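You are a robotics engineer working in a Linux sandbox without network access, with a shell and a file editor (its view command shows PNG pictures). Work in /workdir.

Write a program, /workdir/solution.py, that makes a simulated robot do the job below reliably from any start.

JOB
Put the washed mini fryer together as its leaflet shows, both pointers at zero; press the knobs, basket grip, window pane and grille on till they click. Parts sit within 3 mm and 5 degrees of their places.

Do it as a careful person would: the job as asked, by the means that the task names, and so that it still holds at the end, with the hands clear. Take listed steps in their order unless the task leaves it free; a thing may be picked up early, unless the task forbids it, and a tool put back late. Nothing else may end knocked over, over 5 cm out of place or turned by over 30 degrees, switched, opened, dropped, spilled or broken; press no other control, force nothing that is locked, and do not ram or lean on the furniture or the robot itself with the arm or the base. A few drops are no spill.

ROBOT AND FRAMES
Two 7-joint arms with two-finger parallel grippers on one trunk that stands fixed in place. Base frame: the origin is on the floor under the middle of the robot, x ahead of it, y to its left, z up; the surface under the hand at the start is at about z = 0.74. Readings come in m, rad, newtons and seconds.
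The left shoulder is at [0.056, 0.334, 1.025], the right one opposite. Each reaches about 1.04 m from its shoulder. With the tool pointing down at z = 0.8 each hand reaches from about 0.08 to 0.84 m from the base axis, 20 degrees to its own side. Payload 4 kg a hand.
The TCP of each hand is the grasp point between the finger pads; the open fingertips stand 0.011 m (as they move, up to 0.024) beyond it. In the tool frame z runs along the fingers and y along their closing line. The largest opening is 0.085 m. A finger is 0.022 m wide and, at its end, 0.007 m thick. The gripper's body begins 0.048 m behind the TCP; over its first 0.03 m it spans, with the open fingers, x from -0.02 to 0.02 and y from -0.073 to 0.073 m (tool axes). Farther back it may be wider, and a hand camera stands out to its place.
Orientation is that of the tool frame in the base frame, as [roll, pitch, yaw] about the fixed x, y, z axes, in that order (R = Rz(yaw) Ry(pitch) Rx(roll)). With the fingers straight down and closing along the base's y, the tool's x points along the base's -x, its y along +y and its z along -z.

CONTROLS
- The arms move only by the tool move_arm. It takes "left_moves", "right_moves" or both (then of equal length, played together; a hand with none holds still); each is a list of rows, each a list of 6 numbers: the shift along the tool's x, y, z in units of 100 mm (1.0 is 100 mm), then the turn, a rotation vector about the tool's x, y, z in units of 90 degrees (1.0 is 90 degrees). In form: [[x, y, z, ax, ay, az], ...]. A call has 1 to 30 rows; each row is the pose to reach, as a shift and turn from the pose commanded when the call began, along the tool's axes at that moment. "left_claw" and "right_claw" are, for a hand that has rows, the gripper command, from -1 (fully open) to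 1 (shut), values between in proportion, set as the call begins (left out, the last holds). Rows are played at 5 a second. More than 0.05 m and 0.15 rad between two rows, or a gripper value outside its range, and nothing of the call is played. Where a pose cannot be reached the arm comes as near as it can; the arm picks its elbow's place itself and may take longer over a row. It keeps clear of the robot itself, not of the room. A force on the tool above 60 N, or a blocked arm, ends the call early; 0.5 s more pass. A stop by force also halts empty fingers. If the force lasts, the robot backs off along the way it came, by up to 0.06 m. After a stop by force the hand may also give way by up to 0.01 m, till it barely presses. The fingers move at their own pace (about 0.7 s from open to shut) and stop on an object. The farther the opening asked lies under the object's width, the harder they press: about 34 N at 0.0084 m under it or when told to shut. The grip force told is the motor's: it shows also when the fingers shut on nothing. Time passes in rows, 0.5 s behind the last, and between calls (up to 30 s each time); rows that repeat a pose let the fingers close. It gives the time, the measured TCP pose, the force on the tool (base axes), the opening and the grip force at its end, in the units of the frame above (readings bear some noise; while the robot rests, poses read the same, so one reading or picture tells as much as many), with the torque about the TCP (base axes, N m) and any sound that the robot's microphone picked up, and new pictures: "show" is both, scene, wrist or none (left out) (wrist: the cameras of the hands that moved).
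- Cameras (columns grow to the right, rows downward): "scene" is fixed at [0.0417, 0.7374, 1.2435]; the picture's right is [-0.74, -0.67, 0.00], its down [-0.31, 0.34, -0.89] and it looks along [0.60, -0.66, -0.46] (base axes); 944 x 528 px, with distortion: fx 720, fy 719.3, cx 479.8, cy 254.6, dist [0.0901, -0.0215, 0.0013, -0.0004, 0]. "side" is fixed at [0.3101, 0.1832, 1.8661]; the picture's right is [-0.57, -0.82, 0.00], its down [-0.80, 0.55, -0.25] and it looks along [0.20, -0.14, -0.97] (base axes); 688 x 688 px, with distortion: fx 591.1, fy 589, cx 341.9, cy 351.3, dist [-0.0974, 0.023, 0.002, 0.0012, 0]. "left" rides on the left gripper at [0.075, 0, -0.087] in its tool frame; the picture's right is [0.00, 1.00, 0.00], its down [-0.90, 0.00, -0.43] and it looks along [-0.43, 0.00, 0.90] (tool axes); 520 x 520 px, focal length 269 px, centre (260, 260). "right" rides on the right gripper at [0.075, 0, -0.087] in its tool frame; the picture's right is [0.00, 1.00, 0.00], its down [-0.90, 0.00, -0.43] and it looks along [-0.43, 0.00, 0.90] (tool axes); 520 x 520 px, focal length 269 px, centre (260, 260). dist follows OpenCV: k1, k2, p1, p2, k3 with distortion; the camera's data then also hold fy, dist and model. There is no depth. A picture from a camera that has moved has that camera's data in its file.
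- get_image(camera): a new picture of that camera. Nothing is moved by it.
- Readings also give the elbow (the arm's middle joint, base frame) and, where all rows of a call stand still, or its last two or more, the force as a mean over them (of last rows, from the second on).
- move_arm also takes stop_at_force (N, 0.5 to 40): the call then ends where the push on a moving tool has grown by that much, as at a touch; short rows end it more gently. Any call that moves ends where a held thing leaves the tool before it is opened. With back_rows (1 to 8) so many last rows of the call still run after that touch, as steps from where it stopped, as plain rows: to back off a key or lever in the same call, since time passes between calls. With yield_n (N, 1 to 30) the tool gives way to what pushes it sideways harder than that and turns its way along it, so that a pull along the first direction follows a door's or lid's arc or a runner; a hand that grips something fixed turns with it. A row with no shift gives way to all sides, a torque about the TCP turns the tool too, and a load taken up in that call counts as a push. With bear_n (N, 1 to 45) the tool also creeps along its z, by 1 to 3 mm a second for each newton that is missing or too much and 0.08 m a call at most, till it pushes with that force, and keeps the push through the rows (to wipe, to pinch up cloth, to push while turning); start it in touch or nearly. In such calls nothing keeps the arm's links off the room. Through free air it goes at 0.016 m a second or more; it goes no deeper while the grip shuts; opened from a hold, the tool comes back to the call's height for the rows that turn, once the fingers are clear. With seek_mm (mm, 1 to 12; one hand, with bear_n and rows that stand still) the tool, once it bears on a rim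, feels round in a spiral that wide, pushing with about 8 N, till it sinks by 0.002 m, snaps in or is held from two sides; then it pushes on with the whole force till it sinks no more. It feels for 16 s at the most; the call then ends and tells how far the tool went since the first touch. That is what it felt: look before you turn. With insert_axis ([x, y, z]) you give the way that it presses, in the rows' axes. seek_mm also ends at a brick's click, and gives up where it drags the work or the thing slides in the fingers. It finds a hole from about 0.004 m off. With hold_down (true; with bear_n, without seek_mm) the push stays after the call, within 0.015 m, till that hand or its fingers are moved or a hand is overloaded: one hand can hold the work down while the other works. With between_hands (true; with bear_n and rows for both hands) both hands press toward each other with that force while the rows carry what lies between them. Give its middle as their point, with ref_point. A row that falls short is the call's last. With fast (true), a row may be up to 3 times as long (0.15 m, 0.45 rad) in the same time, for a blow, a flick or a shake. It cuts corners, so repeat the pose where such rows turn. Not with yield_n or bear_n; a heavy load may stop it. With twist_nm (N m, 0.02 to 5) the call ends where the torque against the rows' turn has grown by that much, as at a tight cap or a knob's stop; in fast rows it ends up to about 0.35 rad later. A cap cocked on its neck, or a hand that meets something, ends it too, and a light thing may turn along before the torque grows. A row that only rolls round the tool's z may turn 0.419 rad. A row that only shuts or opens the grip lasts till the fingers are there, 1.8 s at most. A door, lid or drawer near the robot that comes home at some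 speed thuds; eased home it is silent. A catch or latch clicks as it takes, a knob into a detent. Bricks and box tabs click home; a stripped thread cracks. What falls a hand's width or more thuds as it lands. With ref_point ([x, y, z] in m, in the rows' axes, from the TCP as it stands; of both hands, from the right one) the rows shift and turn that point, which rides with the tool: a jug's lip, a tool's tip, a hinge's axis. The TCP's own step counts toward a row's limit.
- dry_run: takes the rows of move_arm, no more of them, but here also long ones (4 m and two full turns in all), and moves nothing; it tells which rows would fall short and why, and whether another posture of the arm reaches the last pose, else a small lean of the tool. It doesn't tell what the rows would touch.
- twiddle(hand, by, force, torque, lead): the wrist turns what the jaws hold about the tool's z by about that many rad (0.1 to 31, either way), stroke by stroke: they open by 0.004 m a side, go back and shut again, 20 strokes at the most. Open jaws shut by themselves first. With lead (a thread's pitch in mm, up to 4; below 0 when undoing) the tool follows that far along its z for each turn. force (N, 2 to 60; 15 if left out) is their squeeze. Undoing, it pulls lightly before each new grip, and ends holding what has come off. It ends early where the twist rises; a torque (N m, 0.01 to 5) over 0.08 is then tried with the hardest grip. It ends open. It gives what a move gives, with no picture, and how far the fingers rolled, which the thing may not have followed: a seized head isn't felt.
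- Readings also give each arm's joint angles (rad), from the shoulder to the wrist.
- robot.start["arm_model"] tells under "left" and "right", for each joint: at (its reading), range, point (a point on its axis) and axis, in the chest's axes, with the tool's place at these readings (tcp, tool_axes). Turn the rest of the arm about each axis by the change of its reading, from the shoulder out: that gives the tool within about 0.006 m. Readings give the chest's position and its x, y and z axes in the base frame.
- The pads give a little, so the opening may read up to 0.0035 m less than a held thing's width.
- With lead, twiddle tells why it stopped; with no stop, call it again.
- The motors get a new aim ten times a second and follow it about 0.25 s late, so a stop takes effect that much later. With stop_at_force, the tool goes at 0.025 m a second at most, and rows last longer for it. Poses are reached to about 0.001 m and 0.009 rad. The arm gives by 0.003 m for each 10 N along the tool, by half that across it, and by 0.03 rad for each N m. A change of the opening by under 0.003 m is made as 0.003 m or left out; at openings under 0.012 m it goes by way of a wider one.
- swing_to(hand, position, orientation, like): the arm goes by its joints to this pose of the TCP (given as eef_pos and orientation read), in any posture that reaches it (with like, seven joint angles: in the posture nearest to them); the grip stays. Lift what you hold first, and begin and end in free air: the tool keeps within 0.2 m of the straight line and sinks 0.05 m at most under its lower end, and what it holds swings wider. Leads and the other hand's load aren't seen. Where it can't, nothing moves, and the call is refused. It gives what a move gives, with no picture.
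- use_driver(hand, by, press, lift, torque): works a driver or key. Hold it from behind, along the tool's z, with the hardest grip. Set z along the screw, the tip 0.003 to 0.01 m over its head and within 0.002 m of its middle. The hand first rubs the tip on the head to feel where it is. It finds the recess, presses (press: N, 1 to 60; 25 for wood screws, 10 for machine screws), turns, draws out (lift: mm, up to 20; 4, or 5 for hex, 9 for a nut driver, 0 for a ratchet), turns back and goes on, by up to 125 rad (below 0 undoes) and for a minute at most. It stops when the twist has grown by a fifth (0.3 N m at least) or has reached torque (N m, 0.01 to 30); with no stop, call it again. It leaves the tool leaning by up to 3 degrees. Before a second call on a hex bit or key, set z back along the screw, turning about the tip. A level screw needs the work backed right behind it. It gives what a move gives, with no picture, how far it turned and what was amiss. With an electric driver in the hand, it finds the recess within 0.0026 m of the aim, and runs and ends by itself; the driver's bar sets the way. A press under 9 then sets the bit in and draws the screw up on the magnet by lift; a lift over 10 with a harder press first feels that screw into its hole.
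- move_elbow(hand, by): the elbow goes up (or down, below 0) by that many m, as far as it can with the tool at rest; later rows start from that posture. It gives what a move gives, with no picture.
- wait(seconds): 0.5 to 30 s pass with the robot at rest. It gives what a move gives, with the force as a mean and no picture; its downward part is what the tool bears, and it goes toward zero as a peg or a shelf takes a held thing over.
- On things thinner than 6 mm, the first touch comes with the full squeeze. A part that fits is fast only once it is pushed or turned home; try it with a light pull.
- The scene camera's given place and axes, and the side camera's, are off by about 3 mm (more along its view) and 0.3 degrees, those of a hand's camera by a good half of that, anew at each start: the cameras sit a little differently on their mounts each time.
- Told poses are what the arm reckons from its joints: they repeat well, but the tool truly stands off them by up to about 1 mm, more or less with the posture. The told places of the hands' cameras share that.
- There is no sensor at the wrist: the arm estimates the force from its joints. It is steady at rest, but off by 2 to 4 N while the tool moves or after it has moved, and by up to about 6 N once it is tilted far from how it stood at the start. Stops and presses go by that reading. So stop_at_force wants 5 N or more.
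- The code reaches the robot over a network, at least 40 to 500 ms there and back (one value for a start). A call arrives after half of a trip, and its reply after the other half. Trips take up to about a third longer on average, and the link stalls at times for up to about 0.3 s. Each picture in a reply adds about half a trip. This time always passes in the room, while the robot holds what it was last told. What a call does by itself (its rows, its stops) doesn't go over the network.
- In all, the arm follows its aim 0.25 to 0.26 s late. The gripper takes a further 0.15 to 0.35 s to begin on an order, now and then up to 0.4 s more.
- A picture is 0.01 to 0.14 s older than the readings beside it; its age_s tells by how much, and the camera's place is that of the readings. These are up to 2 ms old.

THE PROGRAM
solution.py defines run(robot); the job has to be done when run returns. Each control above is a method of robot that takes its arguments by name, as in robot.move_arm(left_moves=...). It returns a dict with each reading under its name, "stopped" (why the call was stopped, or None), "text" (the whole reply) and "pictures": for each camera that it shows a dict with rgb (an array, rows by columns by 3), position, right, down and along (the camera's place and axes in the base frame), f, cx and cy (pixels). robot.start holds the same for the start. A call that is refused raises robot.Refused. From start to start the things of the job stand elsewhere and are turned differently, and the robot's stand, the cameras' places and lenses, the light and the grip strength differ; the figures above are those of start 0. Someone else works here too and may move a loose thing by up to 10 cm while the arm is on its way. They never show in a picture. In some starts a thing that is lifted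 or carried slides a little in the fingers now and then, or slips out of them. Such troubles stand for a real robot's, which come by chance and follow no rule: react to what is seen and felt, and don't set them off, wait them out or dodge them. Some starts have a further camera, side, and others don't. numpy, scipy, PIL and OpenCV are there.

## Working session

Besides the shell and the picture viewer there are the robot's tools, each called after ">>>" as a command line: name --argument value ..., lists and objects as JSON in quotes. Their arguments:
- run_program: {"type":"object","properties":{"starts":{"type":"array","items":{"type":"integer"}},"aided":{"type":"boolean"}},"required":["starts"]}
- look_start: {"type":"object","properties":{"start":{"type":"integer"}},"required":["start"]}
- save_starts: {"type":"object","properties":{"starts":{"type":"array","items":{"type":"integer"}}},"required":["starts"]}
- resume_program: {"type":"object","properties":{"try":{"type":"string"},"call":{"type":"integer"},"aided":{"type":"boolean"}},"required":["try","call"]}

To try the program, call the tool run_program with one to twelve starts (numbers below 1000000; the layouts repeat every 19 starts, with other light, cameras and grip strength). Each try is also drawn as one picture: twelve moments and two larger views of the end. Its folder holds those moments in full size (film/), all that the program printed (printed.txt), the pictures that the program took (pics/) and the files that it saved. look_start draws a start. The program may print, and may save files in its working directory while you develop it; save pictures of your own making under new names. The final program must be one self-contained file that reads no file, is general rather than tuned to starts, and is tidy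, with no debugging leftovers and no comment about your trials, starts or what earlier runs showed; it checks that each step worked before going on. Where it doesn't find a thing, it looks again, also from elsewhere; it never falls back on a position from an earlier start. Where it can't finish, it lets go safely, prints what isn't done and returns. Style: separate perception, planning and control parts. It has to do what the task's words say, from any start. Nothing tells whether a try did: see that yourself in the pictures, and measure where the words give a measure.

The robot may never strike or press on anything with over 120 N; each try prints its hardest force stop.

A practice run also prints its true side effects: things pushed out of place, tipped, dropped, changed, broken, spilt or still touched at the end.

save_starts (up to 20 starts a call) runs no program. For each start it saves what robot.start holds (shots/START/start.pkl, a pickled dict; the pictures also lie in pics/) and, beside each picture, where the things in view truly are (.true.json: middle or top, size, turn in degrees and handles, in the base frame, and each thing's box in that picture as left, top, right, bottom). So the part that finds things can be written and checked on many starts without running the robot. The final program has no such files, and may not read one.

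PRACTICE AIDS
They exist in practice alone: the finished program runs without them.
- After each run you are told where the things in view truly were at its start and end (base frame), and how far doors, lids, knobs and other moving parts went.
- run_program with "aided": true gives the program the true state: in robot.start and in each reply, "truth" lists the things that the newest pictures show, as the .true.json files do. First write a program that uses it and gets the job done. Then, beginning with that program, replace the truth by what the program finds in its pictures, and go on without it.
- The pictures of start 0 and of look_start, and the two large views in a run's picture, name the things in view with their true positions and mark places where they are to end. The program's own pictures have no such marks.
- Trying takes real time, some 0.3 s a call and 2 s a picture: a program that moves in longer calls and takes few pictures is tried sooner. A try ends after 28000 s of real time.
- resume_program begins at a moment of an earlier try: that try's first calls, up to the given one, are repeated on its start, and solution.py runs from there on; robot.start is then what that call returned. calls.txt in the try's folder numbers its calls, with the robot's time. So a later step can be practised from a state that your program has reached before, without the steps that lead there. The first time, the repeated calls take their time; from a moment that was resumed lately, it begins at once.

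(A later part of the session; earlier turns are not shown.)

```bash
cd /workdir; cat > lst.py <<'E'
import json,pickle,numpy as np
for s in range(19):
    d=pickle.load(open(f'shots/{s}/start.pkl','rb'))
    t=json.load(open(f'shots/{s}/pics/000_scene.true.json'))
    print('---',s,list(d['pictures']),d['left_eef_pos'],d['right_eef_pos'],d['chest position'], d['pictures']['scene']['position'])
    for o in t['things']:
        print('   %-22s'%o['name'],o['centre'],o['size'],o['yaw'],o['tilt'],o['foot_top_z'],o.get('handles',''))
E
python3 lst.py
```

```text
--- 0 ['scene', 'right', 'left', 'side'] [0.4478, 0.3084, 1.0915] [0.4496, -0.0974, 1.0556] [-0.0, -0.0002, 1.0248] [0.0417 0.7374 1.2435]
   enamel oil pan         [0.553, 0.147, 0.786] [0.158, 0.188, 0.092] -85.0 0 [0.74, 0.832] 
   heating unit           [0.556, -0.228, 0.809] [0.112, 0.215, 0.137] -84.0 0 [0.74, 0.877] 
   small mesh basket      [0.493, 0.341, 0.786] [0.114, 0.179, 0.093] -68.0 0 [0.74, 0.833] 
   mini fryer cover       [0.509, -0.413, 0.767] [0.158, 0.188, 0.054] -84.0 0 [0.74, 0.794] [[0.509, -0.413, 0.788]]
   grease filter pad      [0.776, 0.225, 0.756] [0.082, 0.038, 0.007] -108.0 0 [0.753, 0.76] 
   charcoal filter pad    [0.81, 0.335, 0.756] [0.082, 0.038, 0.007] -108.0 0 [0.753, 0.76] 
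   pointer knob           [0.701, 0.217, 0.748] [0.028, 0.026, 0.017] -96.0 0 [0.74, 0.757] 
   pointer knob           [0.699, 0.125, 0.748] [0.028, 0.026, 0.017] -97.0 0 [0.74, 0.757] 
   basket grip            [0.651, 0.302, 0.749] [0.023, 0.104, 0.018] 178.0 0 [0.74, 0.758] 
   window pane            [0.713, -0.368, 0.746] [0.1, 0.05, 0.013] -71.0 0 [0.74, 0.753] 
   vent grille            [0.89, -0.376, 0.746] [0.096, 0.052, 0.011] -71.0 0 [0.74, 0.751] 
   mini fryer housing     [0.603, -0.05, 0.803] [0.178, 0.27, 0.127] -90.0 0 [0.74, 0.867] 
   golden spring roll     [0.546, 0.495, 0.755] [0.099, 0.029, 0.023] -3.0 0 [0.744, 0.767] 
   golden spring roll     [0.543, 0.543, 0.755] [0.099, 0.029, 0.023] 2.0 0 [0.744, 0.767] 
   small nugget           [0.641, 0.503, 0.754] [0.049, 0.038, 0.021] 4.0 0 [0.744, 0.765] 
--- 1 ['scene', 'right', 'left', 'side'] [0.4648, 0.2815, 1.0388] [0.4411, -0.1321, 1.0593] [-0.0001, 0.0002, 1.0249] [0.7988 0.8543 1.1803]
   enamel oil pan         [0.599, 0.148, 0.786] [0.158, 0.188, 0.092] -91.0 0 [0.74, 0.832] 
   heating unit           [0.586, -0.236, 0.809] [0.112, 0.215, 0.137] -93.0 0 [0.74, 0.877] 
   small mesh basket      [0.555, 0.343, 0.786] [0.114, 0.179, 0.093] -114.0 0 [0.74, 0.833] 
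   mini fryer cover       [0.528, -0.415, 0.767] [0.158, 0.188, 0.054] -100.0 0 [0.74, 0.794] [[0.528, -0.415, 0.788]]
   grease filter pad      [0.778, 0.241, 0.756] [0.082, 0.038, 0.007] -88.0 0 [0.753, 0.76] 
   charcoal filter pad    [0.773, 0.356, 0.756] [0.082, 0.038, 0.007] -88.0 0 [0.753, 0.76] 
   pointer knob           [0.728, 0.146, 0.748] [0.028, 0.026, 0.017] -96.0 0 [0.74, 0.757] 
   pointer knob           [0.748, 0.088, 0.748] [0.028, 0.026, 0.017] -91.0 0 [0.74, 0.757] 
   basket grip            [0.695, 0.325, 0.749] [0.023, 0.104, 0.018] 178.0 0 [0.74, 0.758] 
   window pane            [0.691, -0.419, 0.746] [0.1, 0.05, 0.013] -86.0 0 [0.74, 0.753] 
   vent grille            [0.799, -0.377, 0.746] [0.096, 0.052, 0.011] -78.0 0 [0.74, 0.751] 
   mini fryer housing     [0.603, -0.05, 0.803] [0.178, 0.27, 0.127] -90.0 0 [0.74, 0.867] 
   golden spring roll     [0.546, 0.495, 0.755] [0.099, 0.029, 0.023] -3.0 0 [0.744, 0.767] 
   golden spring roll     [0.543, 0.543, 0.755] [0.099, 0.029, 0.023] 2.0 0 [0.744, 0.767] 
   small nugget           [0.641, 0.503, 0.754] [0.049, 0.038, 0.021] 4.0 0 [0.744, 0.765] 
   golden spring roll     [0.546, 0.591, 0.755] [0.099, 0.029, 0.023] -2.0 0 [0.744, 0.767] 
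--- 2 ['scene', 'right', 'left', 'side'] [0.5286, 0.3367, 1.0009] [0.452, -0.0893, 1.0615] [0.0, -0.0001, 1.0247] [0.594  0.8904 1.2413]
   enamel oil pan         [0.563, 0.154, 0.786] [0.158, 0.188, 0.092] -87.0 0 [0.74, 0.832] 
   heating unit           [0.602, -0.217, 0.809] [0.112, 0.215, 0.137] -86.0 0 [0.74, 0.877] 
   small mesh basket      [0.541, 0.337, 0.786] [0.114, 0.179, 0.093] -87.0 0 [0.74, 0.833] 
   mini fryer cover       [0.449, -0.409, 0.767] [0.158, 0.188, 0.054] -102.0 0 [0.74, 0.794] [[0.449, -0.409, 0.788]]
   grease filter pad      [0.84, 0.251, 0.756] [0.082, 0.038, 0.007] -86.0 0 [0.753, 0.76] 
   charcoal filter pad    [0.832, 0.366, 0.756] [0.082, 0.038, 0.007] -86.0 0 [0.753, 0.76] 
   pointer knob           [0.749, 0.169, 0.748] [0.028, 0.026, 0.017] -120.0 0 [0.74, 0.757] 
   pointer knob           [0.743, 0.092, 0.748] [0.028, 0.026, 0.017] -109.0 0 [0.74, 0.757] 
   basket grip            [0.698, 0.324, 0.749] [0.023, 0.104, 0.018] 157.0 0 [0.74, 0.758] 
   window pane            [0.631, -0.427, 0.746] [0.1, 0.05, 0.013] -106.0 0 [0.74, 0.753] 
   vent grille            [0.774, -0.409, 0.746] [0.096, 0.052, 0.011] -117.0 0 [0.74, 0.751] 
   golden spring roll     [0.546, 0.495, 0.755] [0.099, 0.029, 0.023] -3.0 0 [0.744, 0.767] 
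   small nugget           [0.641, 0.503, 0.754] [0.049, 0.038, 0.021] 4.0 0 [0.744, 0.765] 
   golden spring roll     [0.543, 0.543, 0.755] [0.099, 0.029, 0.023] 2.0 0 [0.744, 0.767] 
   mini fryer housing     [0.603, -0.05, 0.803] [0.178, 0.27, 0.127] -90.0 0 [0.74, 0.867] 
   small nugget           [0.709, 0.503, 0.754] [0.049, 0.038, 0.021] -3.0 0 [0.744, 0.765] 
--- 3 ['scene', 'right', 'left', 'side'] [0.4056, 0.2164, 1.1093] [0.516, -0.1703, 1.0395] [0.0, 0.0001, 1.0247] [0.2237 0.796  1.3109]
   enamel oil pan         [0.596, 0.147, 0.786] [0.158, 0.188, 0.092] -99.0 0 [0.74, 0.832] 
   heating unit           [0.618, -0.236, 0.809] [0.112, 0.215, 0.137] -90.0 0 [0.74, 0.877] 
   small mesh basket      [0.513, 0.353, 0.786] [0.114, 0.179, 0.093] -78.0 0 [0.74, 0.833] 
   mini fryer cover       [0.556, -0.414, 0.767] [0.158, 0.188, 0.054] -84.0 0 [0.74, 0.794] [[0.556, -0.414, 0.788]]
   grease filter pad      [0.78, 0.258, 0.756] [0.082, 0.038, 0.007] -87.0 0 [0.753, 0.76] 
   charcoal filter pad    [0.774, 0.373, 0.756] [0.082, 0.038, 0.007] -87.0 0 [0.753, 0.76] 
   pointer knob           [0.74, 0.154, 0.748] [0.028, 0.026, 0.017] -99.0 0 [0.74, 0.757] 
   pointer knob           [0.742, 0.073, 0.748] [0.028, 0.026, 0.017] -103.0 0 [0.74, 0.757] 
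   basket grip            [0.666, 0.316, 0.749] [0.023, 0.104, 0.018] -161.0 0 [0.74, 0.758] 
   window pane            [0.709, -0.432, 0.746] [0.1, 0.05, 0.013] -95.0 0 [0.74, 0.753] 
   vent grille            [0.805, -0.372, 0.746] [0.096, 0.052, 0.011] -87.0 0 [0.74, 0.751] 
   mini fryer housing     [0.603, -0.05, 0.803] [0.178, 0.27, 0.127] -90.0 0 [0.74, 0.867] 
--- 4 ['scene', 'right', 'left', 'side'] [0.5245, 0.3441, 1.018] [0.5321, -0.1084, 1.0266] [0.0001, -0.0001, 1.0246] [0.6783 0.8894 1.2437]
   enamel oil pan         [0.522, 0.149, 0.786] [0.158, 0.188, 0.092] -94.0 0 [0.74, 0.832] 
   heating unit           [0.532, -0.227, 0.809] [0.112, 0.215, 0.137] -95.0 0 [0.74, 0.877] 
   small mesh basket      [0.553, 0.345, 0.786] [0.114, 0.179, 0.093] -97.0 0 [0.74, 0.833] 
   mini fryer cover       [0.537, -0.411, 0.767] [0.158, 0.188, 0.054] -88.0 0 [0.74, 0.794] [[0.537, -0.411, 0.788]]
   grease filter pad      [0.833, 0.245, 0.756] [0.082, 0.038, 0.007] -111.0 0 [0.753, 0.76] 
   charcoal filter pad    [0.875, 0.352, 0.756] [0.082, 0.038, 0.007] -111.0 0 [0.753, 0.76] 
   pointer knob           [0.653, 0.156, 0.748] [0.028, 0.026, 0.017] -86.0 0 [0.74, 0.757] 
   pointer knob           [0.722, 0.082, 0.748] [0.028, 0.026, 0.017] -106.0 0 [0.74, 0.757] 
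   basket grip            [0.691, 0.26, 0.749] [0.023, 0.104, 0.018] -167.0 0 [0.74, 0.758] 
   window pane            [0.711, -0.405, 0.746] [0.1, 0.05, 0.013] -89.0 0 [0.74, 0.753] 
   vent grille            [0.736, -0.277, 0.746] [0.096, 0.052, 0.011] -80.0 0 [0.74, 0.751] 
   mini fryer housing     [0.603, -0.05, 0.803] [0.178, 0.27, 0.127] -90.0 0 [0.74, 0.867] 
   golden spring roll     [0.546, 0.495, 0.755] [0.099, 0.029, 0.023] -3.0 0 [0.744, 0.767] 
   small nugget           [0.641, 0.503, 0.754] [0.049, 0.038, 0.021] 4.0 0 [0.744, 0.765] 
   golden spring roll     [0.543, 0.543, 0.755] [0.099, 0.029, 0.023] 2.0 0 [0.744, 0.767] 
   small nugget           [0.709, 0.503, 0.754] [0.049, 0.038, 0.021] -3.0 0 [0.744, 0.765] 
--- 5 ['scene', 'right', 'left', 'side'] [0.5119, 0.3625, 1.0344] [0.44, -0.1332, 1.0481] [0.0002, -0.0002, 1.0249] [0.7501 0.8819 1.3176]
   enamel oil pan         [0.547, 0.152, 0.786] [0.158, 0.188, 0.092] -92.0 0 [0.74, 0.832] 
   heating unit           [0.584, -0.218, 0.809] [0.112, 0.215, 0.137] -87.0 0 [0.74, 0.877] 
   small mesh basket      [0.488, 0.344, 0.786] [0.114, 0.179, 0.093] -96.0 0 [0.74, 0.833] 
   mini fryer cover       [0.56, -0.392, 0.767] [0.158, 0.188, 0.054] -86.0 0 [0.74, 0.794] [[0.56, -0.392, 0.788]]
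   grease filter pad      [0.785, 0.277, 0.756] [0.082, 0.038, 0.007] -93.0 0 [0.753, 0.76] 
   charcoal filter pad    [0.791, 0.392, 0.756] [0.082, 0.038, 0.007] -93.0 0 [0.753, 0.76] 
   pointer knob           [0.685, 0.147, 0.748] [0.028, 0.026, 0.017] -117.0 0 [0.74, 0.757] 
   pointer knob           [0.726, 0.092, 0.748] [0.028, 0.026, 0.017] -69.0 0 [0.74, 0.757] 
   basket grip            [0.689, 0.242, 0.749] [0.023, 0.104, 0.018] 172.0 0 [0.74, 0.758] 
   window pane            [0.709, -0.425, 0.746] [0.1, 0.05, 0.013] -97.0 0 [0.74, 0.753] 
   vent grille            [0.803, -0.395, 0.746] [0.096, 0.052, 0.011] -117.0 0 [0.74, 0.751] 
   golden spring roll     [0.546, 0.495, 0.755] [0.099, 0.029, 0.023] -3.0 0 [0.744, 0.767] 
   golden spring roll     [0.543, 0.543, 0.755] [0.099, 0.029, 0.023] 2.0 0 [0.744, 0.767] 
   small nugget           [0.641, 0.503, 0.754] [0.049, 0.038, 0.021] 4.0 0 [0.744, 0.765] 
   mini fryer housing     [0.603, -0.05, 0.803] [0.178, 0.27, 0.127] -90.0 0 [0.74, 0.867] 
   golden spring roll     [0.546, 0.591, 0.755] [0.099, 0.029, 0.023] -2.0 0 [0.744, 0.767] 
--- 6 ['scene', 'right', 'left', 'side'] [0.395, 0.235, 1.1065] [0.4447, -0.1177, 1.0736] [0.0, -0.0, 1.0247] [0.5917 0.8584 1.2794]
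   enamel oil pan         [0.564, 0.15, 0.786] [0.158, 0.188, 0.092] -92.0 0 [0.74, 0.832] 
   heating unit           [0.529, -0.224, 0.809] [0.112, 0.215, 0.137] -91.0 0 [0.74, 0.877] 
   small mesh basket      [0.557, 0.338, 0.786] [0.114, 0.179, 0.093] -72.0 0 [0.74, 0.833] 
   mini fryer cover       [0.527, -0.405, 0.767] [0.158, 0.188, 0.054] -90.0 0 [0.74, 0.794] [[0.527, -0.405, 0.788]]
   grease filter pad      [0.802, 0.245, 0.756] [0.082, 0.038, 0.007] -119.0 0 [0.753, 0.76] 
   charcoal filter pad    [0.858, 0.345, 0.756] [0.082, 0.038, 0.007] -119.0 0 [0.753, 0.76] 
   pointer knob           [0.712, 0.072, 0.748] [0.028, 0.026, 0.017] -112.0 0 [0.74, 0.757] 
   pointer knob           [0.69, 0.176, 0.748] [0.028, 0.026, 0.017] -93.0 0 [0.74, 0.757] 
   basket grip            [0.714, 0.355, 0.749] [0.023, 0.104, 0.018] -169.0 0 [0.74, 0.758] 
   window pane            [0.706, -0.421, 0.746] [0.1, 0.05, 0.013] -92.0 0 [0.74, 0.753] 
   vent grille            [0.72, -0.268, 0.746] [0.096, 0.052, 0.011] -87.0 0 [0.74, 0.751] 
   mini fryer housing     [0.603, -0.05, 0.803] [0.178, 0.27, 0.127] -90.0 0 [0.74, 0.867] 
--- 7 ['scene', 'right', 'left', 'side'] [0.4273, 0.3368, 1.0735] [0.4532, -0.0758, 1.0446] [0.0001, -0.0001, 1.0248] [-0.0018  0.751   1.1991]
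   enamel oil pan         [0.504, 0.152, 0.786] [0.158, 0.188, 0.092] -90.0 0 [0.74, 0.832] 
   heating unit           [0.536, -0.231, 0.809] [0.112, 0.215, 0.137] -95.0 0 [0.74, 0.877] 
   small mesh basket      [0.558, 0.355, 0.786] [0.114, 0.179, 0.093] -77.0 0 [0.74, 0.833] 
   mini fryer cover       [0.495, -0.41, 0.767] [0.158, 0.188, 0.054] -95.0 0 [0.74, 0.794] [[0.495, -0.41, 0.788]]
   grease filter pad      [0.777, 0.266, 0.756] [0.082, 0.038, 0.007] -99.0 0 [0.753, 0.76] 
   charcoal filter pad    [0.796, 0.379, 0.756] [0.082, 0.038, 0.007] -99.0 0 [0.753, 0.76] 
   pointer knob           [0.697, 0.195, 0.748] [0.028, 0.026, 0.017] -67.0 0 [0.74, 0.757] 
   pointer knob           [0.646, 0.184, 0.748] [0.028, 0.026, 0.017] -106.0 0 [0.74, 0.757] 
   basket grip            [0.707, 0.304, 0.749] [0.023, 0.104, 0.018] 173.0 0 [0.74, 0.758] 
   window pane            [0.667, -0.37, 0.746] [0.1, 0.05, 0.013] -61.0 0 [0.74, 0.753] 
   vent grille            [0.835, -0.403, 0.746] [0.096, 0.052, 0.011] -96.0 0 [0.74, 0.751] 
   mini fryer housing     [0.603, -0.05, 0.803] [0.178, 0.27, 0.127] -90.0 0 [0.74, 0.867] 
   golden spring roll     [0.546, 0.495, 0.755] [0.099, 0.029, 0.023] -3.0 0 [0.744, 0.767] 
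   golden spring roll     [0.543, 0.543, 0.755] [0.099, 0.029, 0.023] 2.0 0 [0.744, 0.767] 
   small nugget           [0.641, 0.503, 0.754] [0.049, 0.038, 0.021] 4.0 0 [0.744, 0.765] 
   golden spring roll     [0.546, 0.591, 0.755] [0.099, 0.029, 0.023] -2.0 0 [0.744, 0.767] 
--- 8 ['scene', 'right', 'left', 'side'] [0.5251, 0.3425, 1.0129] [0.5202, -0.1564, 1.0266] [0.0001, -0.0, 1.0249] [-0.0639  1.5463  1.2178]
   enamel oil pan         [0.502, 0.145, 0.786] [0.158, 0.188, 0.092] -97.0 0 [0.74, 0.832] 
   heating unit           [0.603, -0.225, 0.809] [0.112, 0.215, 0.137] -90.0 0 [0.74, 0.877] 
   small mesh basket      [0.483, 0.337, 0.786] [0.114, 0.179, 0.093] -102.0 0 [0.74, 0.833] 
   mini fryer cover       [0.478, -0.41, 0.767] [0.158, 0.188, 0.054] -85.0 0 [0.74, 0.794] [[0.478, -0.41, 0.788]]
   grease filter pad      [0.78, 0.246, 0.756] [0.082, 0.038, 0.007] -92.0 0 [0.753, 0.76] 
   charcoal filter pad    [0.783, 0.361, 0.756] [0.082, 0.038, 0.007] -92.0 0 [0.753, 0.76] 
   pointer knob           [0.702, 0.158, 0.748] [0.028, 0.026, 0.017] -60.0 0 [0.74, 0.757] 
   pointer knob           [0.726, 0.104, 0.748] [0.028, 0.026, 0.017] -75.0 0 [0.74, 0.757] 
   basket grip            [0.682, 0.347, 0.749] [0.023, 0.104, 0.018] 177.0 0 [0.74, 0.758] 
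   window pane            [0.664, -0.422, 0.746] [0.1, 0.05, 0.013] -122.0 0 [0.74, 0.753] 
   vent grille            [0.88, -0.366, 0.746] [0.096, 0.052, 0.011] -57.0 0 [0.74, 0.751] 
   mini fryer housing     [0.603, -0.05, 0.803] [0.178, 0.27, 0.127] -90.0 0 [0.74, 0.867] 
   golden spring roll     [0.546, 0.495, 0.755] [0.099, 0.029, 0.023] -3.0 0 [0.744, 0.767] 
   small nugget           [0.641, 0.503, 0.754] [0.049, 0.038, 0.021] 4.0 0 [0.744, 0.765] 
   golden spring roll     [0.543, 0.543, 0.755] [0.099, 0.029, 0.023] 2.0 0 [0.744, 0.767] 
   small nugget           [0.709, 0.503, 0.754] [0.049, 0.038, 0.021] -3.0 0 [0.744, 0.765] 
--- 9 ['scene', 'right', 'left', 'side'] [0.4663, 0.2788, 1.0367] [0.4397, -0.1345, 1.0532] [0.0001, -0.0, 1.0249] [0.1588 0.8147 1.2393]
   enamel oil pan         [0.499, 0.157, 0.786] [0.158, 0.188, 0.092] -97.0 0 [0.74, 0.832] 
   heating unit           [0.545, -0.226, 0.809] [0.112, 0.215, 0.137] -90.0 0 [0.74, 0.877] 
   small mesh basket      [0.563, 0.341, 0.786] [0.114, 0.179, 0.093] -84.0 0 [0.74, 0.833] 
   mini fryer cover       [0.523, -0.418, 0.767] [0.158, 0.188, 0.054] -81.0 0 [0.74, 0.794] [[0.523, -0.418, 0.788]]
   grease filter pad      [0.813, 0.261, 0.756] [0.082, 0.038, 0.007] -79.0 0 [0.753, 0.76] 
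   charcoal filter pad    [0.791, 0.374, 0.756] [0.082, 0.038, 0.007] -79.0 0 [0.753, 0.76] 
   pointer knob           [0.723, 0.168, 0.748] [0.028, 0.026, 0.017] -98.0 0 [0.74, 0.757] 
   pointer knob           [0.682, 0.094, 0.748] [0.028, 0.026, 0.017] -59.0 0 [0.74, 0.757] 
   basket grip            [0.659, 0.186, 0.749] [0.023, 0.104, 0.018] -158.0 0 [0.74, 0.758] 
< truncated lines 155-156 >
..., -0.307, 0.746] [0.096, 0.052, 0.011] -96.0 0 [0.74, 0.751] 
   mini fryer housing     [0.603, -0.05, 0.803] [0.178, 0.27, 0.127] -90.0 0 [0.74, 0.867] 
   golden spring roll     [0.546, 0.495, 0.755] [0.099, 0.029, 0.023] -3.0 0 [0.744, 0.767] 
   golden spring roll     [0.543, 0.543, 0.755] [0.099, 0.029, 0.023] 2.0 0 [0.744, 0.767] 
   small nugget           [0.641, 0.503, 0.754] [0.049, 0.038, 0.021] 4.0 0 [0.744, 0.765] 
   golden spring roll     [0.546, 0.591, 0.755] [0.099, 0.029, 0.023] -2.0 0 [0.744, 0.767] 
--- 10 ['scene', 'right', 'left', 'side'] [0.4729, 0.2679, 1.0545] [0.4369, -0.143, 1.0536] [-0.0, 0.0001, 1.0248] [0.084  1.1244 1.3741]
   enamel oil pan         [0.552, 0.149, 0.786] [0.158, 0.188, 0.092] -97.0 0 [0.74, 0.832] 
   heating unit           [0.607, -0.223, 0.809] [0.112, 0.215, 0.137] -89.0 0 [0.74, 0.877] 
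   small mesh basket      [0.503, 0.35, 0.786] [0.114, 0.179, 0.093] -79.0 0 [0.74, 0.833] 
   mini fryer cover       [0.465, -0.404, 0.767] [0.158, 0.188, 0.054] -89.0 0 [0.74, 0.794] [[0.465, -0.404, 0.788]]
   grease filter pad      [0.779, 0.231, 0.756] [0.082, 0.038, 0.007] -87.0 0 [0.753, 0.76] 
   charcoal filter pad    [0.773, 0.346, 0.756] [0.082, 0.038, 0.007] -87.0 0 [0.753, 0.76] 
   pointer knob           [0.697, 0.096, 0.748] [0.028, 0.026, 0.017] -116.0 0 [0.74, 0.757] 
   pointer knob           [0.768, 0.074, 0.748] [0.028, 0.026, 0.017] -94.0 0 [0.74, 0.757] 
   basket grip            [0.662, 0.34, 0.749] [0.023, 0.104, 0.018] -174.0 0 [0.74, 0.758] 
   window pane            [0.692, -0.388, 0.746] [0.1, 0.05, 0.013] -106.0 0 [0.74, 0.753] 
   vent grille            [0.839, -0.367, 0.746] [0.096, 0.052, 0.011] -119.0 0 [0.74, 0.751] 
   mini fryer housing     [0.603, -0.05, 0.803] [0.178, 0.27, 0.127] -90.0 0 [0.74, 0.867] 
   golden spring roll     [0.546, 0.495, 0.755] [0.099, 0.029, 0.023] -3.0 0 [0.744, 0.767] 
   golden spring roll     [0.543, 0.543, 0.755] [0.099, 0.029, 0.023] 2.0 0 [0.744, 0.767] 
   small nugget           [0.641, 0.503, 0.754] [0.049, 0.038, 0.021] 4.0 0 [0.744, 0.765] 
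   drying board           [0.776, 0.289, 0.746] [0.21, 0.06, 0.013] -87.0 0 [0.74, 0.753] 
--- 11 ['scene', 'right', 'left', 'side'] [0.4432, 0.3146, 1.0868] [0.4523, -0.0854, 1.0318] [0.0001, 0.0, 1.0247] [0.3173 0.8485 1.2964]
   enamel oil pan         [0.564, 0.15, 0.786] [0.158, 0.188, 0.092] -80.0 0 [0.74, 0.832] 
   heating unit           [0.598, -0.227, 0.809] [0.112, 0.215, 0.137] -86.0 0 [0.74, 0.877] 
   small mesh basket      [0.562, 0.357, 0.786] [0.114, 0.179, 0.093] -84.0 0 [0.74, 0.833] 
   mini fryer cover       [0.534, -0.4, 0.767] [0.158, 0.188, 0.054] -89.0 0 [0.74, 0.794] [[0.534, -0.4, 0.788]]
   grease filter pad      [0.777, 0.234, 0.756] [0.082, 0.038, 0.007] -91.0 0 [0.753, 0.76] 
   charcoal filter pad    [0.779, 0.349, 0.756] [0.082, 0.038, 0.007] -91.0 0 [0.753, 0.76] 
   pointer knob           [0.711, 0.215, 0.748] [0.028, 0.026, 0.017] -116.0 0 [0.74, 0.757] 
   pointer knob           [0.72, 0.073, 0.748] [0.028, 0.026, 0.017] -78.0 0 [0.74, 0.757] 
   basket grip            [0.701, 0.342, 0.749] [0.023, 0.104, 0.018] 178.0 0 [0.74, 0.758] 
   window pane            [0.684, -0.384, 0.746] [0.1, 0.05, 0.013] -80.0 0 [0.74, 0.753] 
   vent grille            [0.775, -0.408, 0.746] [0.096, 0.052, 0.011] -74.0 0 [0.74, 0.751] 
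   mini fryer housing     [0.603, -0.05, 0.803] [0.178, 0.27, 0.127] -90.0 0 [0.74, 0.867] 
   golden spring roll     [0.546, 0.495, 0.755] [0.099, 0.029, 0.023] -3.0 0 [0.744, 0.767] 
   golden spring roll     [0.543, 0.543, 0.755] [0.099, 0.029, 0.023] 2.0 0 [0.744, 0.767] 
   small nugget           [0.641, 0.503, 0.754] [0.049, 0.038, 0.021] 4.0 0 [0.744, 0.765] 
   golden spring roll     [0.546, 0.591, 0.755] [0.099, 0.029, 0.023] -2.0 0 [0.744, 0.767] 
--- 12 ['scene', 'right', 'left', 'side'] [0.4644, 0.2817, 1.0287] [0.5141, -0.176, 1.0409] [0.0001, 0.0001, 1.0248] [0.7049 1.2422 1.3004]
   enamel oil pan         [0.452, 0.145, 0.786] [0.158, 0.188, 0.092] -85.0 0 [0.74, 0.832] 
   heating unit           [0.546, -0.225, 0.809] [0.112, 0.215, 0.137] -97.0 0 [0.74, 0.877] 
   small mesh basket      [0.531, 0.352, 0.786] [0.114, 0.179, 0.093] -70.0 0 [0.74, 0.833] 
   mini fryer cover       [0.519, -0.42, 0.767] [0.158, 0.188, 0.054] -97.0 0 [0.74, 0.794] [[0.519, -0.42, 0.788]]
   grease filter pad      [0.778, 0.254, 0.756] [0.082, 0.038, 0.007] -108.0 0 [0.753, 0.76] 
   charcoal filter pad    [0.814, 0.363, 0.756] [0.082, 0.038, 0.007] -108.0 0 [0.753, 0.76] 
   pointer knob           [0.704, 0.164, 0.748] [0.028, 0.026, 0.017] -67.0 0 [0.74, 0.757] 
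   pointer knob           [0.712, 0.087, 0.748] [0.028, 0.026, 0.017] -79.0 0 [0.74, 0.757] 
   basket grip            [0.647, 0.192, 0.749] [0.023, 0.104, 0.018] -168.0 0 [0.74, 0.758] 
   window pane            [0.703, -0.298, 0.746] [0.1, 0.05, 0.013] -94.0 0 [0.74, 0.753] 
   vent grille            [0.698, -0.449, 0.746] [0.096, 0.052, 0.011] -92.0 0 [0.74, 0.751] 
   mini fryer housing     [0.603, -0.05, 0.803] [0.178, 0.27, 0.127] -90.0 0 [0.74, 0.867] 
   golden spring roll     [0.546, 0.495, 0.755] [0.099, 0.029, 0.023] -3.0 0 [0.744, 0.767] 
   golden spring roll     [0.543, 0.543, 0.755] [0.099, 0.029, 0.023] 2.0 0 [0.744, 0.767] 
   small nugget           [0.641, 0.503, 0.754] [0.049, 0.038, 0.021] 4.0 0 [0.744, 0.765] 
   golden spring roll     [0.546, 0.591, 0.755] [0.099, 0.029, 0.023] -2.0 0 [0.744, 0.767] 
--- 13 ['scene', 'right', 'left', 'side'] [0.5052, 0.3528, 1.104] [0.5263, -0.1317, 1.0224] [0.0001, 0.0002, 1.0247] [0.3569 0.8978 1.1039]
   enamel oil pan         [0.6, 0.154, 0.786] [0.158, 0.188, 0.092] -96.0 0 [0.74, 0.832] 
   heating unit           [0.556, -0.231, 0.809] [0.112, 0.215, 0.137] -96.0 0 [0.74, 0.877] 
   small mesh basket      [0.55, 0.337, 0.786] [0.114, 0.179, 0.093] -93.0 0 [0.74, 0.833] 
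   mini fryer cover       [0.5, -0.394, 0.767] [0.158, 0.188, 0.054] -89.0 0 [0.74, 0.794] [[0.5, -0.394, 0.788]]
   grease filter pad      [0.784, 0.267, 0.756] [0.082, 0.038, 0.007] -94.0 0 [0.753, 0.76] 
   charcoal filter pad    [0.793, 0.382, 0.756] [0.082, 0.038, 0.007] -94.0 0 [0.753, 0.76] 
   pointer knob           [0.755, 0.164, 0.748] [0.028, 0.026, 0.017] -83.0 0 [0.74, 0.757] 
   pointer knob           [0.738, 0.097, 0.748] [0.028, 0.026, 0.017] -85.0 0 [0.74, 0.757] 
   basket grip            [0.697, 0.311, 0.749] [0.023, 0.104, 0.018] 178.0 0 [0.74, 0.758] 
   window pane            [0.722, -0.335, 0.746] [0.1, 0.05, 0.013] -89.0 0 [0.74, 0.753] 
   vent grille            [0.821, -0.369, 0.746] [0.096, 0.052, 0.011] -104.0 0 [0.74, 0.751] 
   mini fryer housing     [0.603, -0.05, 0.803] [0.178, 0.27, 0.127] -90.0 0 [0.74, 0.867] 
   golden spring roll     [0.546, 0.495, 0.755] [0.099, 0.029, 0.023] -3.0 0 [0.744, 0.767] 
   golden spring roll     [0.543, 0.543, 0.755] [0.099, 0.029, 0.023] 2.0 0 [0.744, 0.767] 
   small nugget           [0.641, 0.503, 0.754] [0.049, 0.038, 0.021] 4.0 0 [0.744, 0.765] 
   mini fryer leaflet     [0.896, -0.044, 0.873] [0.42, 0.193, 0.265] -92.0 0 [0.74, 1.005] 
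--- 14 ['scene', 'right', 'left', 'side'] [0.4865, 0.3956, 1.071] [0.5331, -0.1065, 1.0221] [0.0001, 0.0001, 1.0245] [0.076  1.1468 1.3164]
   enamel oil pan         [0.51, 0.162, 0.786] [0.158, 0.188, 0.092] -90.0 0 [0.74, 0.832] 
   heating unit           [0.663, -0.234, 0.809] [0.112, 0.215, 0.137] -96.0 0 [0.74, 0.877] 
   small mesh basket      [0.479, 0.338, 0.786] [0.114, 0.179, 0.093] -89.0 0 [0.74, 0.833] 
   mini fryer cover       [0.542, -0.426, 0.767] [0.158, 0.188, 0.054] -84.0 0 [0.74, 0.794] [[0.542, -0.426, 0.788]]
   grease filter pad      [0.774, 0.253, 0.756] [0.082, 0.038, 0.007] -97.0 0 [0.753, 0.76] 
   charcoal filter pad    [0.788, 0.368, 0.756] [0.082, 0.038, 0.007] -97.0 0 [0.753, 0.76] 
   pointer knob           [0.7, 0.2, 0.748] [0.028, 0.026, 0.017] -78.0 0 [0.74, 0.757] 
   pointer knob           [0.691, 0.097, 0.748] [0.028, 0.026, 0.017] -95.0 0 [0.74, 0.757] 
   basket grip            [0.66, 0.338, 0.749] [0.023, 0.104, 0.018] 166.0 0 [0.74, 0.758] 
   window pane            [0.706, -0.417, 0.746] [0.1, 0.05, 0.013] -94.0 0 [0.74, 0.753] 
   vent grille            [0.805, -0.386, 0.746] [0.096, 0.052, 0.011] -101.0 0 [0.74, 0.751] 
   mini fryer housing     [0.603, -0.05, 0.803] [0.178, 0.27, 0.127] -90.0 0 [0.74, 0.867] 
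   golden spring roll     [0.546, 0.495, 0.755] [0.099, 0.029, 0.023] -3.0 0 [0.744, 0.767] 
   golden spring roll     [0.543, 0.543, 0.755] [0.099, 0.029, 0.023] 2.0 0 [0.744, 0.767] 
   small nugget           [0.641, 0.503, 0.754] [0.049, 0.038, 0.021] 4.0 0 [0.744, 0.765] 
   golden spring roll     [0.546, 0.591, 0.755] [0.099, 0.029, 0.023] -2.0 0 [0.744, 0.767] 
--- 15 ['scene', 'right', 'left', 'side'] [0.4418, 0.3166, 1.1086] [0.4512, -0.0883, 1.0502] [0.0001, -0.0001, 1.0248] [0.8206 0.8541 1.2531]
   enamel oil pan         [0.522, 0.15, 0.786] [0.158, 0.188, 0.092] -94.0 0 [0.74, 0.832] 
   heating unit           [0.568, -0.234, 0.809] [0.112, 0.215, 0.137] -91.0 0 [0.74, 0.877] 
   small mesh basket      [0.535, 0.356, 0.786] [0.114, 0.179, 0.093] -84.0 0 [0.74, 0.833] 
   mini fryer cover       [0.493, -0.401, 0.767] [0.158, 0.188, 0.054] -89.0 0 [0.74, 0.794] [[0.493, -0.401, 0.788]]
   grease filter pad      [0.809, 0.251, 0.756] [0.082, 0.038, 0.007] -92.0 0 [0.753, 0.76] 
   charcoal filter pad    [0.813, 0.366, 0.756] [0.082, 0.038, 0.007] -92.0 0 [0.753, 0.76] 
   pointer knob           [0.693, 0.208, 0.748] [0.028, 0.026, 0.017] -65.0 0 [0.74, 0.757] 
   pointer knob           [0.719, 0.126, 0.748] [0.028, 0.026, 0.017] -88.0 0 [0.74, 0.757] 
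   basket grip            [0.721, 0.3, 0.749] [0.023, 0.104, 0.018] -162.0 0 [0.74, 0.758] 
   window pane            [0.674, -0.368, 0.746] [0.1, 0.05, 0.013] -100.0 0 [0.74, 0.753] 
   vent grille            [0.789, -0.367, 0.746] [0.096, 0.052, 0.011] -104.0 0 [0.74, 0.751] 
   mini fryer housing     [0.603, -0.05, 0.803] [0.178, 0.27, 0.127] -90.0 0 [0.74, 0.867] 
   golden spring roll     [0.546, 0.495, 0.755] [0.099, 0.029, 0.023] -3.0 0 [0.744, 0.767] 
   golden spring roll     [0.543, 0.543, 0.755] [0.099, 0.029, 0.023] 2.0 0 [0.744, 0.767] 
   small nugget           [0.641, 0.503, 0.754] [0.049, 0.038, 0.021] 4.0 0 [0.744, 0.765] 
--- 16 ['scene', 'right', 'left', 'side'] [0.465, 0.2798, 1.0772] [0.4482, -0.1032, 1.0379] [0.0001, 0.0001, 1.0247] [ 0.1731 -0.0632  2.2221]
   enamel oil pan         [0.582, 0.154, 0.786] [0.158, 0.188, 0.092] -91.0 0 [0.74, 0.832] 
   heating unit           [0.59, -0.232, 0.809] [0.112, 0.215, 0.137] -89.0 0 [0.74, 0.877] 
   small mesh basket      [0.443, 0.33, 0.786] [0.114, 0.179, 0.093] -77.0 0 [0.74, 0.833] 
   mini fryer cover       [0.551, -0.418, 0.767] [0.158, 0.188, 0.054] -78.0 0 [0.74, 0.794] [[0.551, -0.418, 0.788]]
   grease filter pad      [0.778, 0.234, 0.756] [0.082, 0.038, 0.007] -88.0 0 [0.753, 0.76] 
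   charcoal filter pad    [0.774, 0.349, 0.756] [0.082, 0.038, 0.007] -88.0 0 [0.753, 0.76] 
   pointer knob           [0.758, 0.14, 0.748] [0.028, 0.026, 0.017] -90.0 0 [0.74, 0.757] 
   pointer knob           [0.733, 0.077, 0.748] [0.028, 0.026, 0.017] -86.0 0 [0.74, 0.757] 
   basket grip            [0.657, 0.305, 0.749] [0.023, 0.104, 0.018] -176.0 0 [0.74, 0.758] 
   window pane            [0.724, -0.368, 0.746] [0.1, 0.05, 0.013] -92.0 0 [0.74, 0.753] 
   vent grille            [0.905, -0.365, 0.746] [0.096, 0.052, 0.011] -69.0 0 [0.74, 0.751] 
   mini fryer housing     [0.603, -0.05, 0.803] [0.178, 0.27, 0.127] -90.0 0 [0.74, 0.867] 
   golden spring roll     [0.546, 0.495, 0.755] [0.099, 0.029, 0.023] -3.0 0 [0.744, 0.767] 
   golden spring roll     [0.543, 0.543, 0.755] [0.099, 0.029, 0.023] 2.0 0 [0.744, 0.767] 
   small nugget           [0.641, 0.503, 0.754] [0.049, 0.038, 0.021] 4.0 0 [0.744, 0.765] 
--- 17 ['scene', 'right', 'left', 'side'] [0.4622, 0.2855, 1.0962] [0.4483, -0.1011, 1.0564] [0.0001, -0.0002, 1.0249] [0.149  0.7639 1.2092]
   enamel oil pan         [0.554, 0.147, 0.786] [0.158, 0.188, 0.092] -95.0 0 [0.74, 0.832] 
   heating unit           [0.664, -0.229, 0.809] [0.112, 0.215, 0.137] -87.0 0 [0.74, 0.877] 
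   small mesh basket      [0.494, 0.323, 0.786] [0.114, 0.179, 0.093] -83.0 0 [0.74, 0.833] 
   mini fryer cover       [0.56, -0.433, 0.767] [0.158, 0.188, 0.054] -94.0 0 [0.74, 0.794] [[0.56, -0.433, 0.788]]
   grease filter pad      [0.775, 0.247, 0.756] [0.082, 0.038, 0.007] -86.0 0 [0.753, 0.76] 
   charcoal filter pad    [0.767, 0.362, 0.756] [0.082, 0.038, 0.007] -86.0 0 [0.753, 0.76] 
   pointer knob           [0.754, 0.142, 0.748] [0.028, 0.026, 0.017] -93.0 0 [0.74, 0.757] 
   pointer knob           [0.725, 0.075, 0.748] [0.028, 0.026, 0.017] -114.0 0 [0.74, 0.757] 
   basket grip            [0.624, 0.35, 0.749] [0.023, 0.104, 0.018] 180.0 0 [0.74, 0.758] 
   window pane            [0.712, -0.383, 0.746] [0.1, 0.05, 0.013] -89.0 0 [0.74, 0.753] 
   vent grille            [0.88, -0.334, 0.746] [0.096, 0.052, 0.011] -86.0 0 [0.74, 0.751] 
   mini fryer housing     [0.603, -0.05, 0.803] [0.178, 0.27, 0.127] -90.0 0 [0.74, 0.867] 
   golden spring roll     [0.546, 0.495, 0.755] [0.099, 0.029, 0.023] -3.0 0 [0.744, 0.767] 
   golden spring roll     [0.543, 0.543, 0.755] [0.099, 0.029, 0.023] 2.0 0 [0.744, 0.767] 
   small nugget           [0.641, 0.503, 0.754] [0.049, 0.038, 0.021] 4.0 0 [0.744, 0.765] 
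--- 18 ['scene', 'right', 'left', 'side'] [0.4646, 0.2818, 1.0753] [0.4521, -0.0825, 1.0714] [0.0002, 0.0001, 1.0249] [0.8608 0.8389 1.2075]
   enamel oil pan         [0.584, 0.153, 0.786] [0.158, 0.188, 0.092] -98.0 0 [0.74, 0.832] 
   heating unit           [0.518, -0.225, 0.809] [0.112, 0.215, 0.137] -95.0 0 [0.74, 0.877] 
   small mesh basket      [0.578, 0.369, 0.786] [0.114, 0.179, 0.093] -88.0 0 [0.74, 0.833] 
   mini fryer cover       [0.563, -0.396, 0.767] [0.158, 0.188, 0.054] -83.0 0 [0.74, 0.794] [[0.563, -0.396, 0.788]]
   grease filter pad      [0.825, 0.232, 0.756] [0.082, 0.038, 0.007] -89.0 0 [0.753, 0.76] 
   charcoal filter pad    [0.823, 0.347, 0.756] [0.082, 0.038, 0.007] -89.0 0 [0.753, 0.76] 
   pointer knob           [0.724, 0.2, 0.748] [0.028, 0.026, 0.017] -103.0 0 [0.74, 0.757] 
   pointer knob           [0.729, 0.122, 0.748] [0.028, 0.026, 0.017] -109.0 0 [0.74, 0.757] 
   basket grip            [0.741, 0.32, 0.749] [0.023, 0.104, 0.018] 155.0 0 [0.74, 0.758] 
   window pane            [0.712, -0.415, 0.746] [0.1, 0.05, 0.013] -97.0 0 [0.74, 0.753] 
   vent grille            [0.715, -0.293, 0.746] [0.096, 0.052, 0.011] -97.0 0 [0.74, 0.751] 
   mini fryer housing     [0.603, -0.05, 0.803] [0.178, 0.27, 0.127] -90.0 0 [0.74, 0.867] 
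   golden spring roll     [0.546, 0.495, 0.755] [0.099, 0.029, 0.023] -3.0 0 [0.744, 0.767] 
   golden spring roll     [0.543, 0.543, 0.755] [0.099, 0.029, 0.023] 2.0 0 [0.744, 0.767] 
   small nugget           [0.641, 0.503, 0.754] [0.049, 0.038, 0.021] 4.0 0 [0.744, 0.765] 
```

```bash
cd /workdir; mkdir -p v; python3 -c "
from PIL import Image
im=Image.open('shots/0/pics/000_side.png'); im.crop((100,20,600,520)).resize((1500,1500),Image.LANCZOS).save('v/a.png')
im=Image.open('shots/1/pics/000_scene.png'); im.resize((1888,1056),Image.LANCZOS).save('v/b.png')
"
```

```text
(no output)
```

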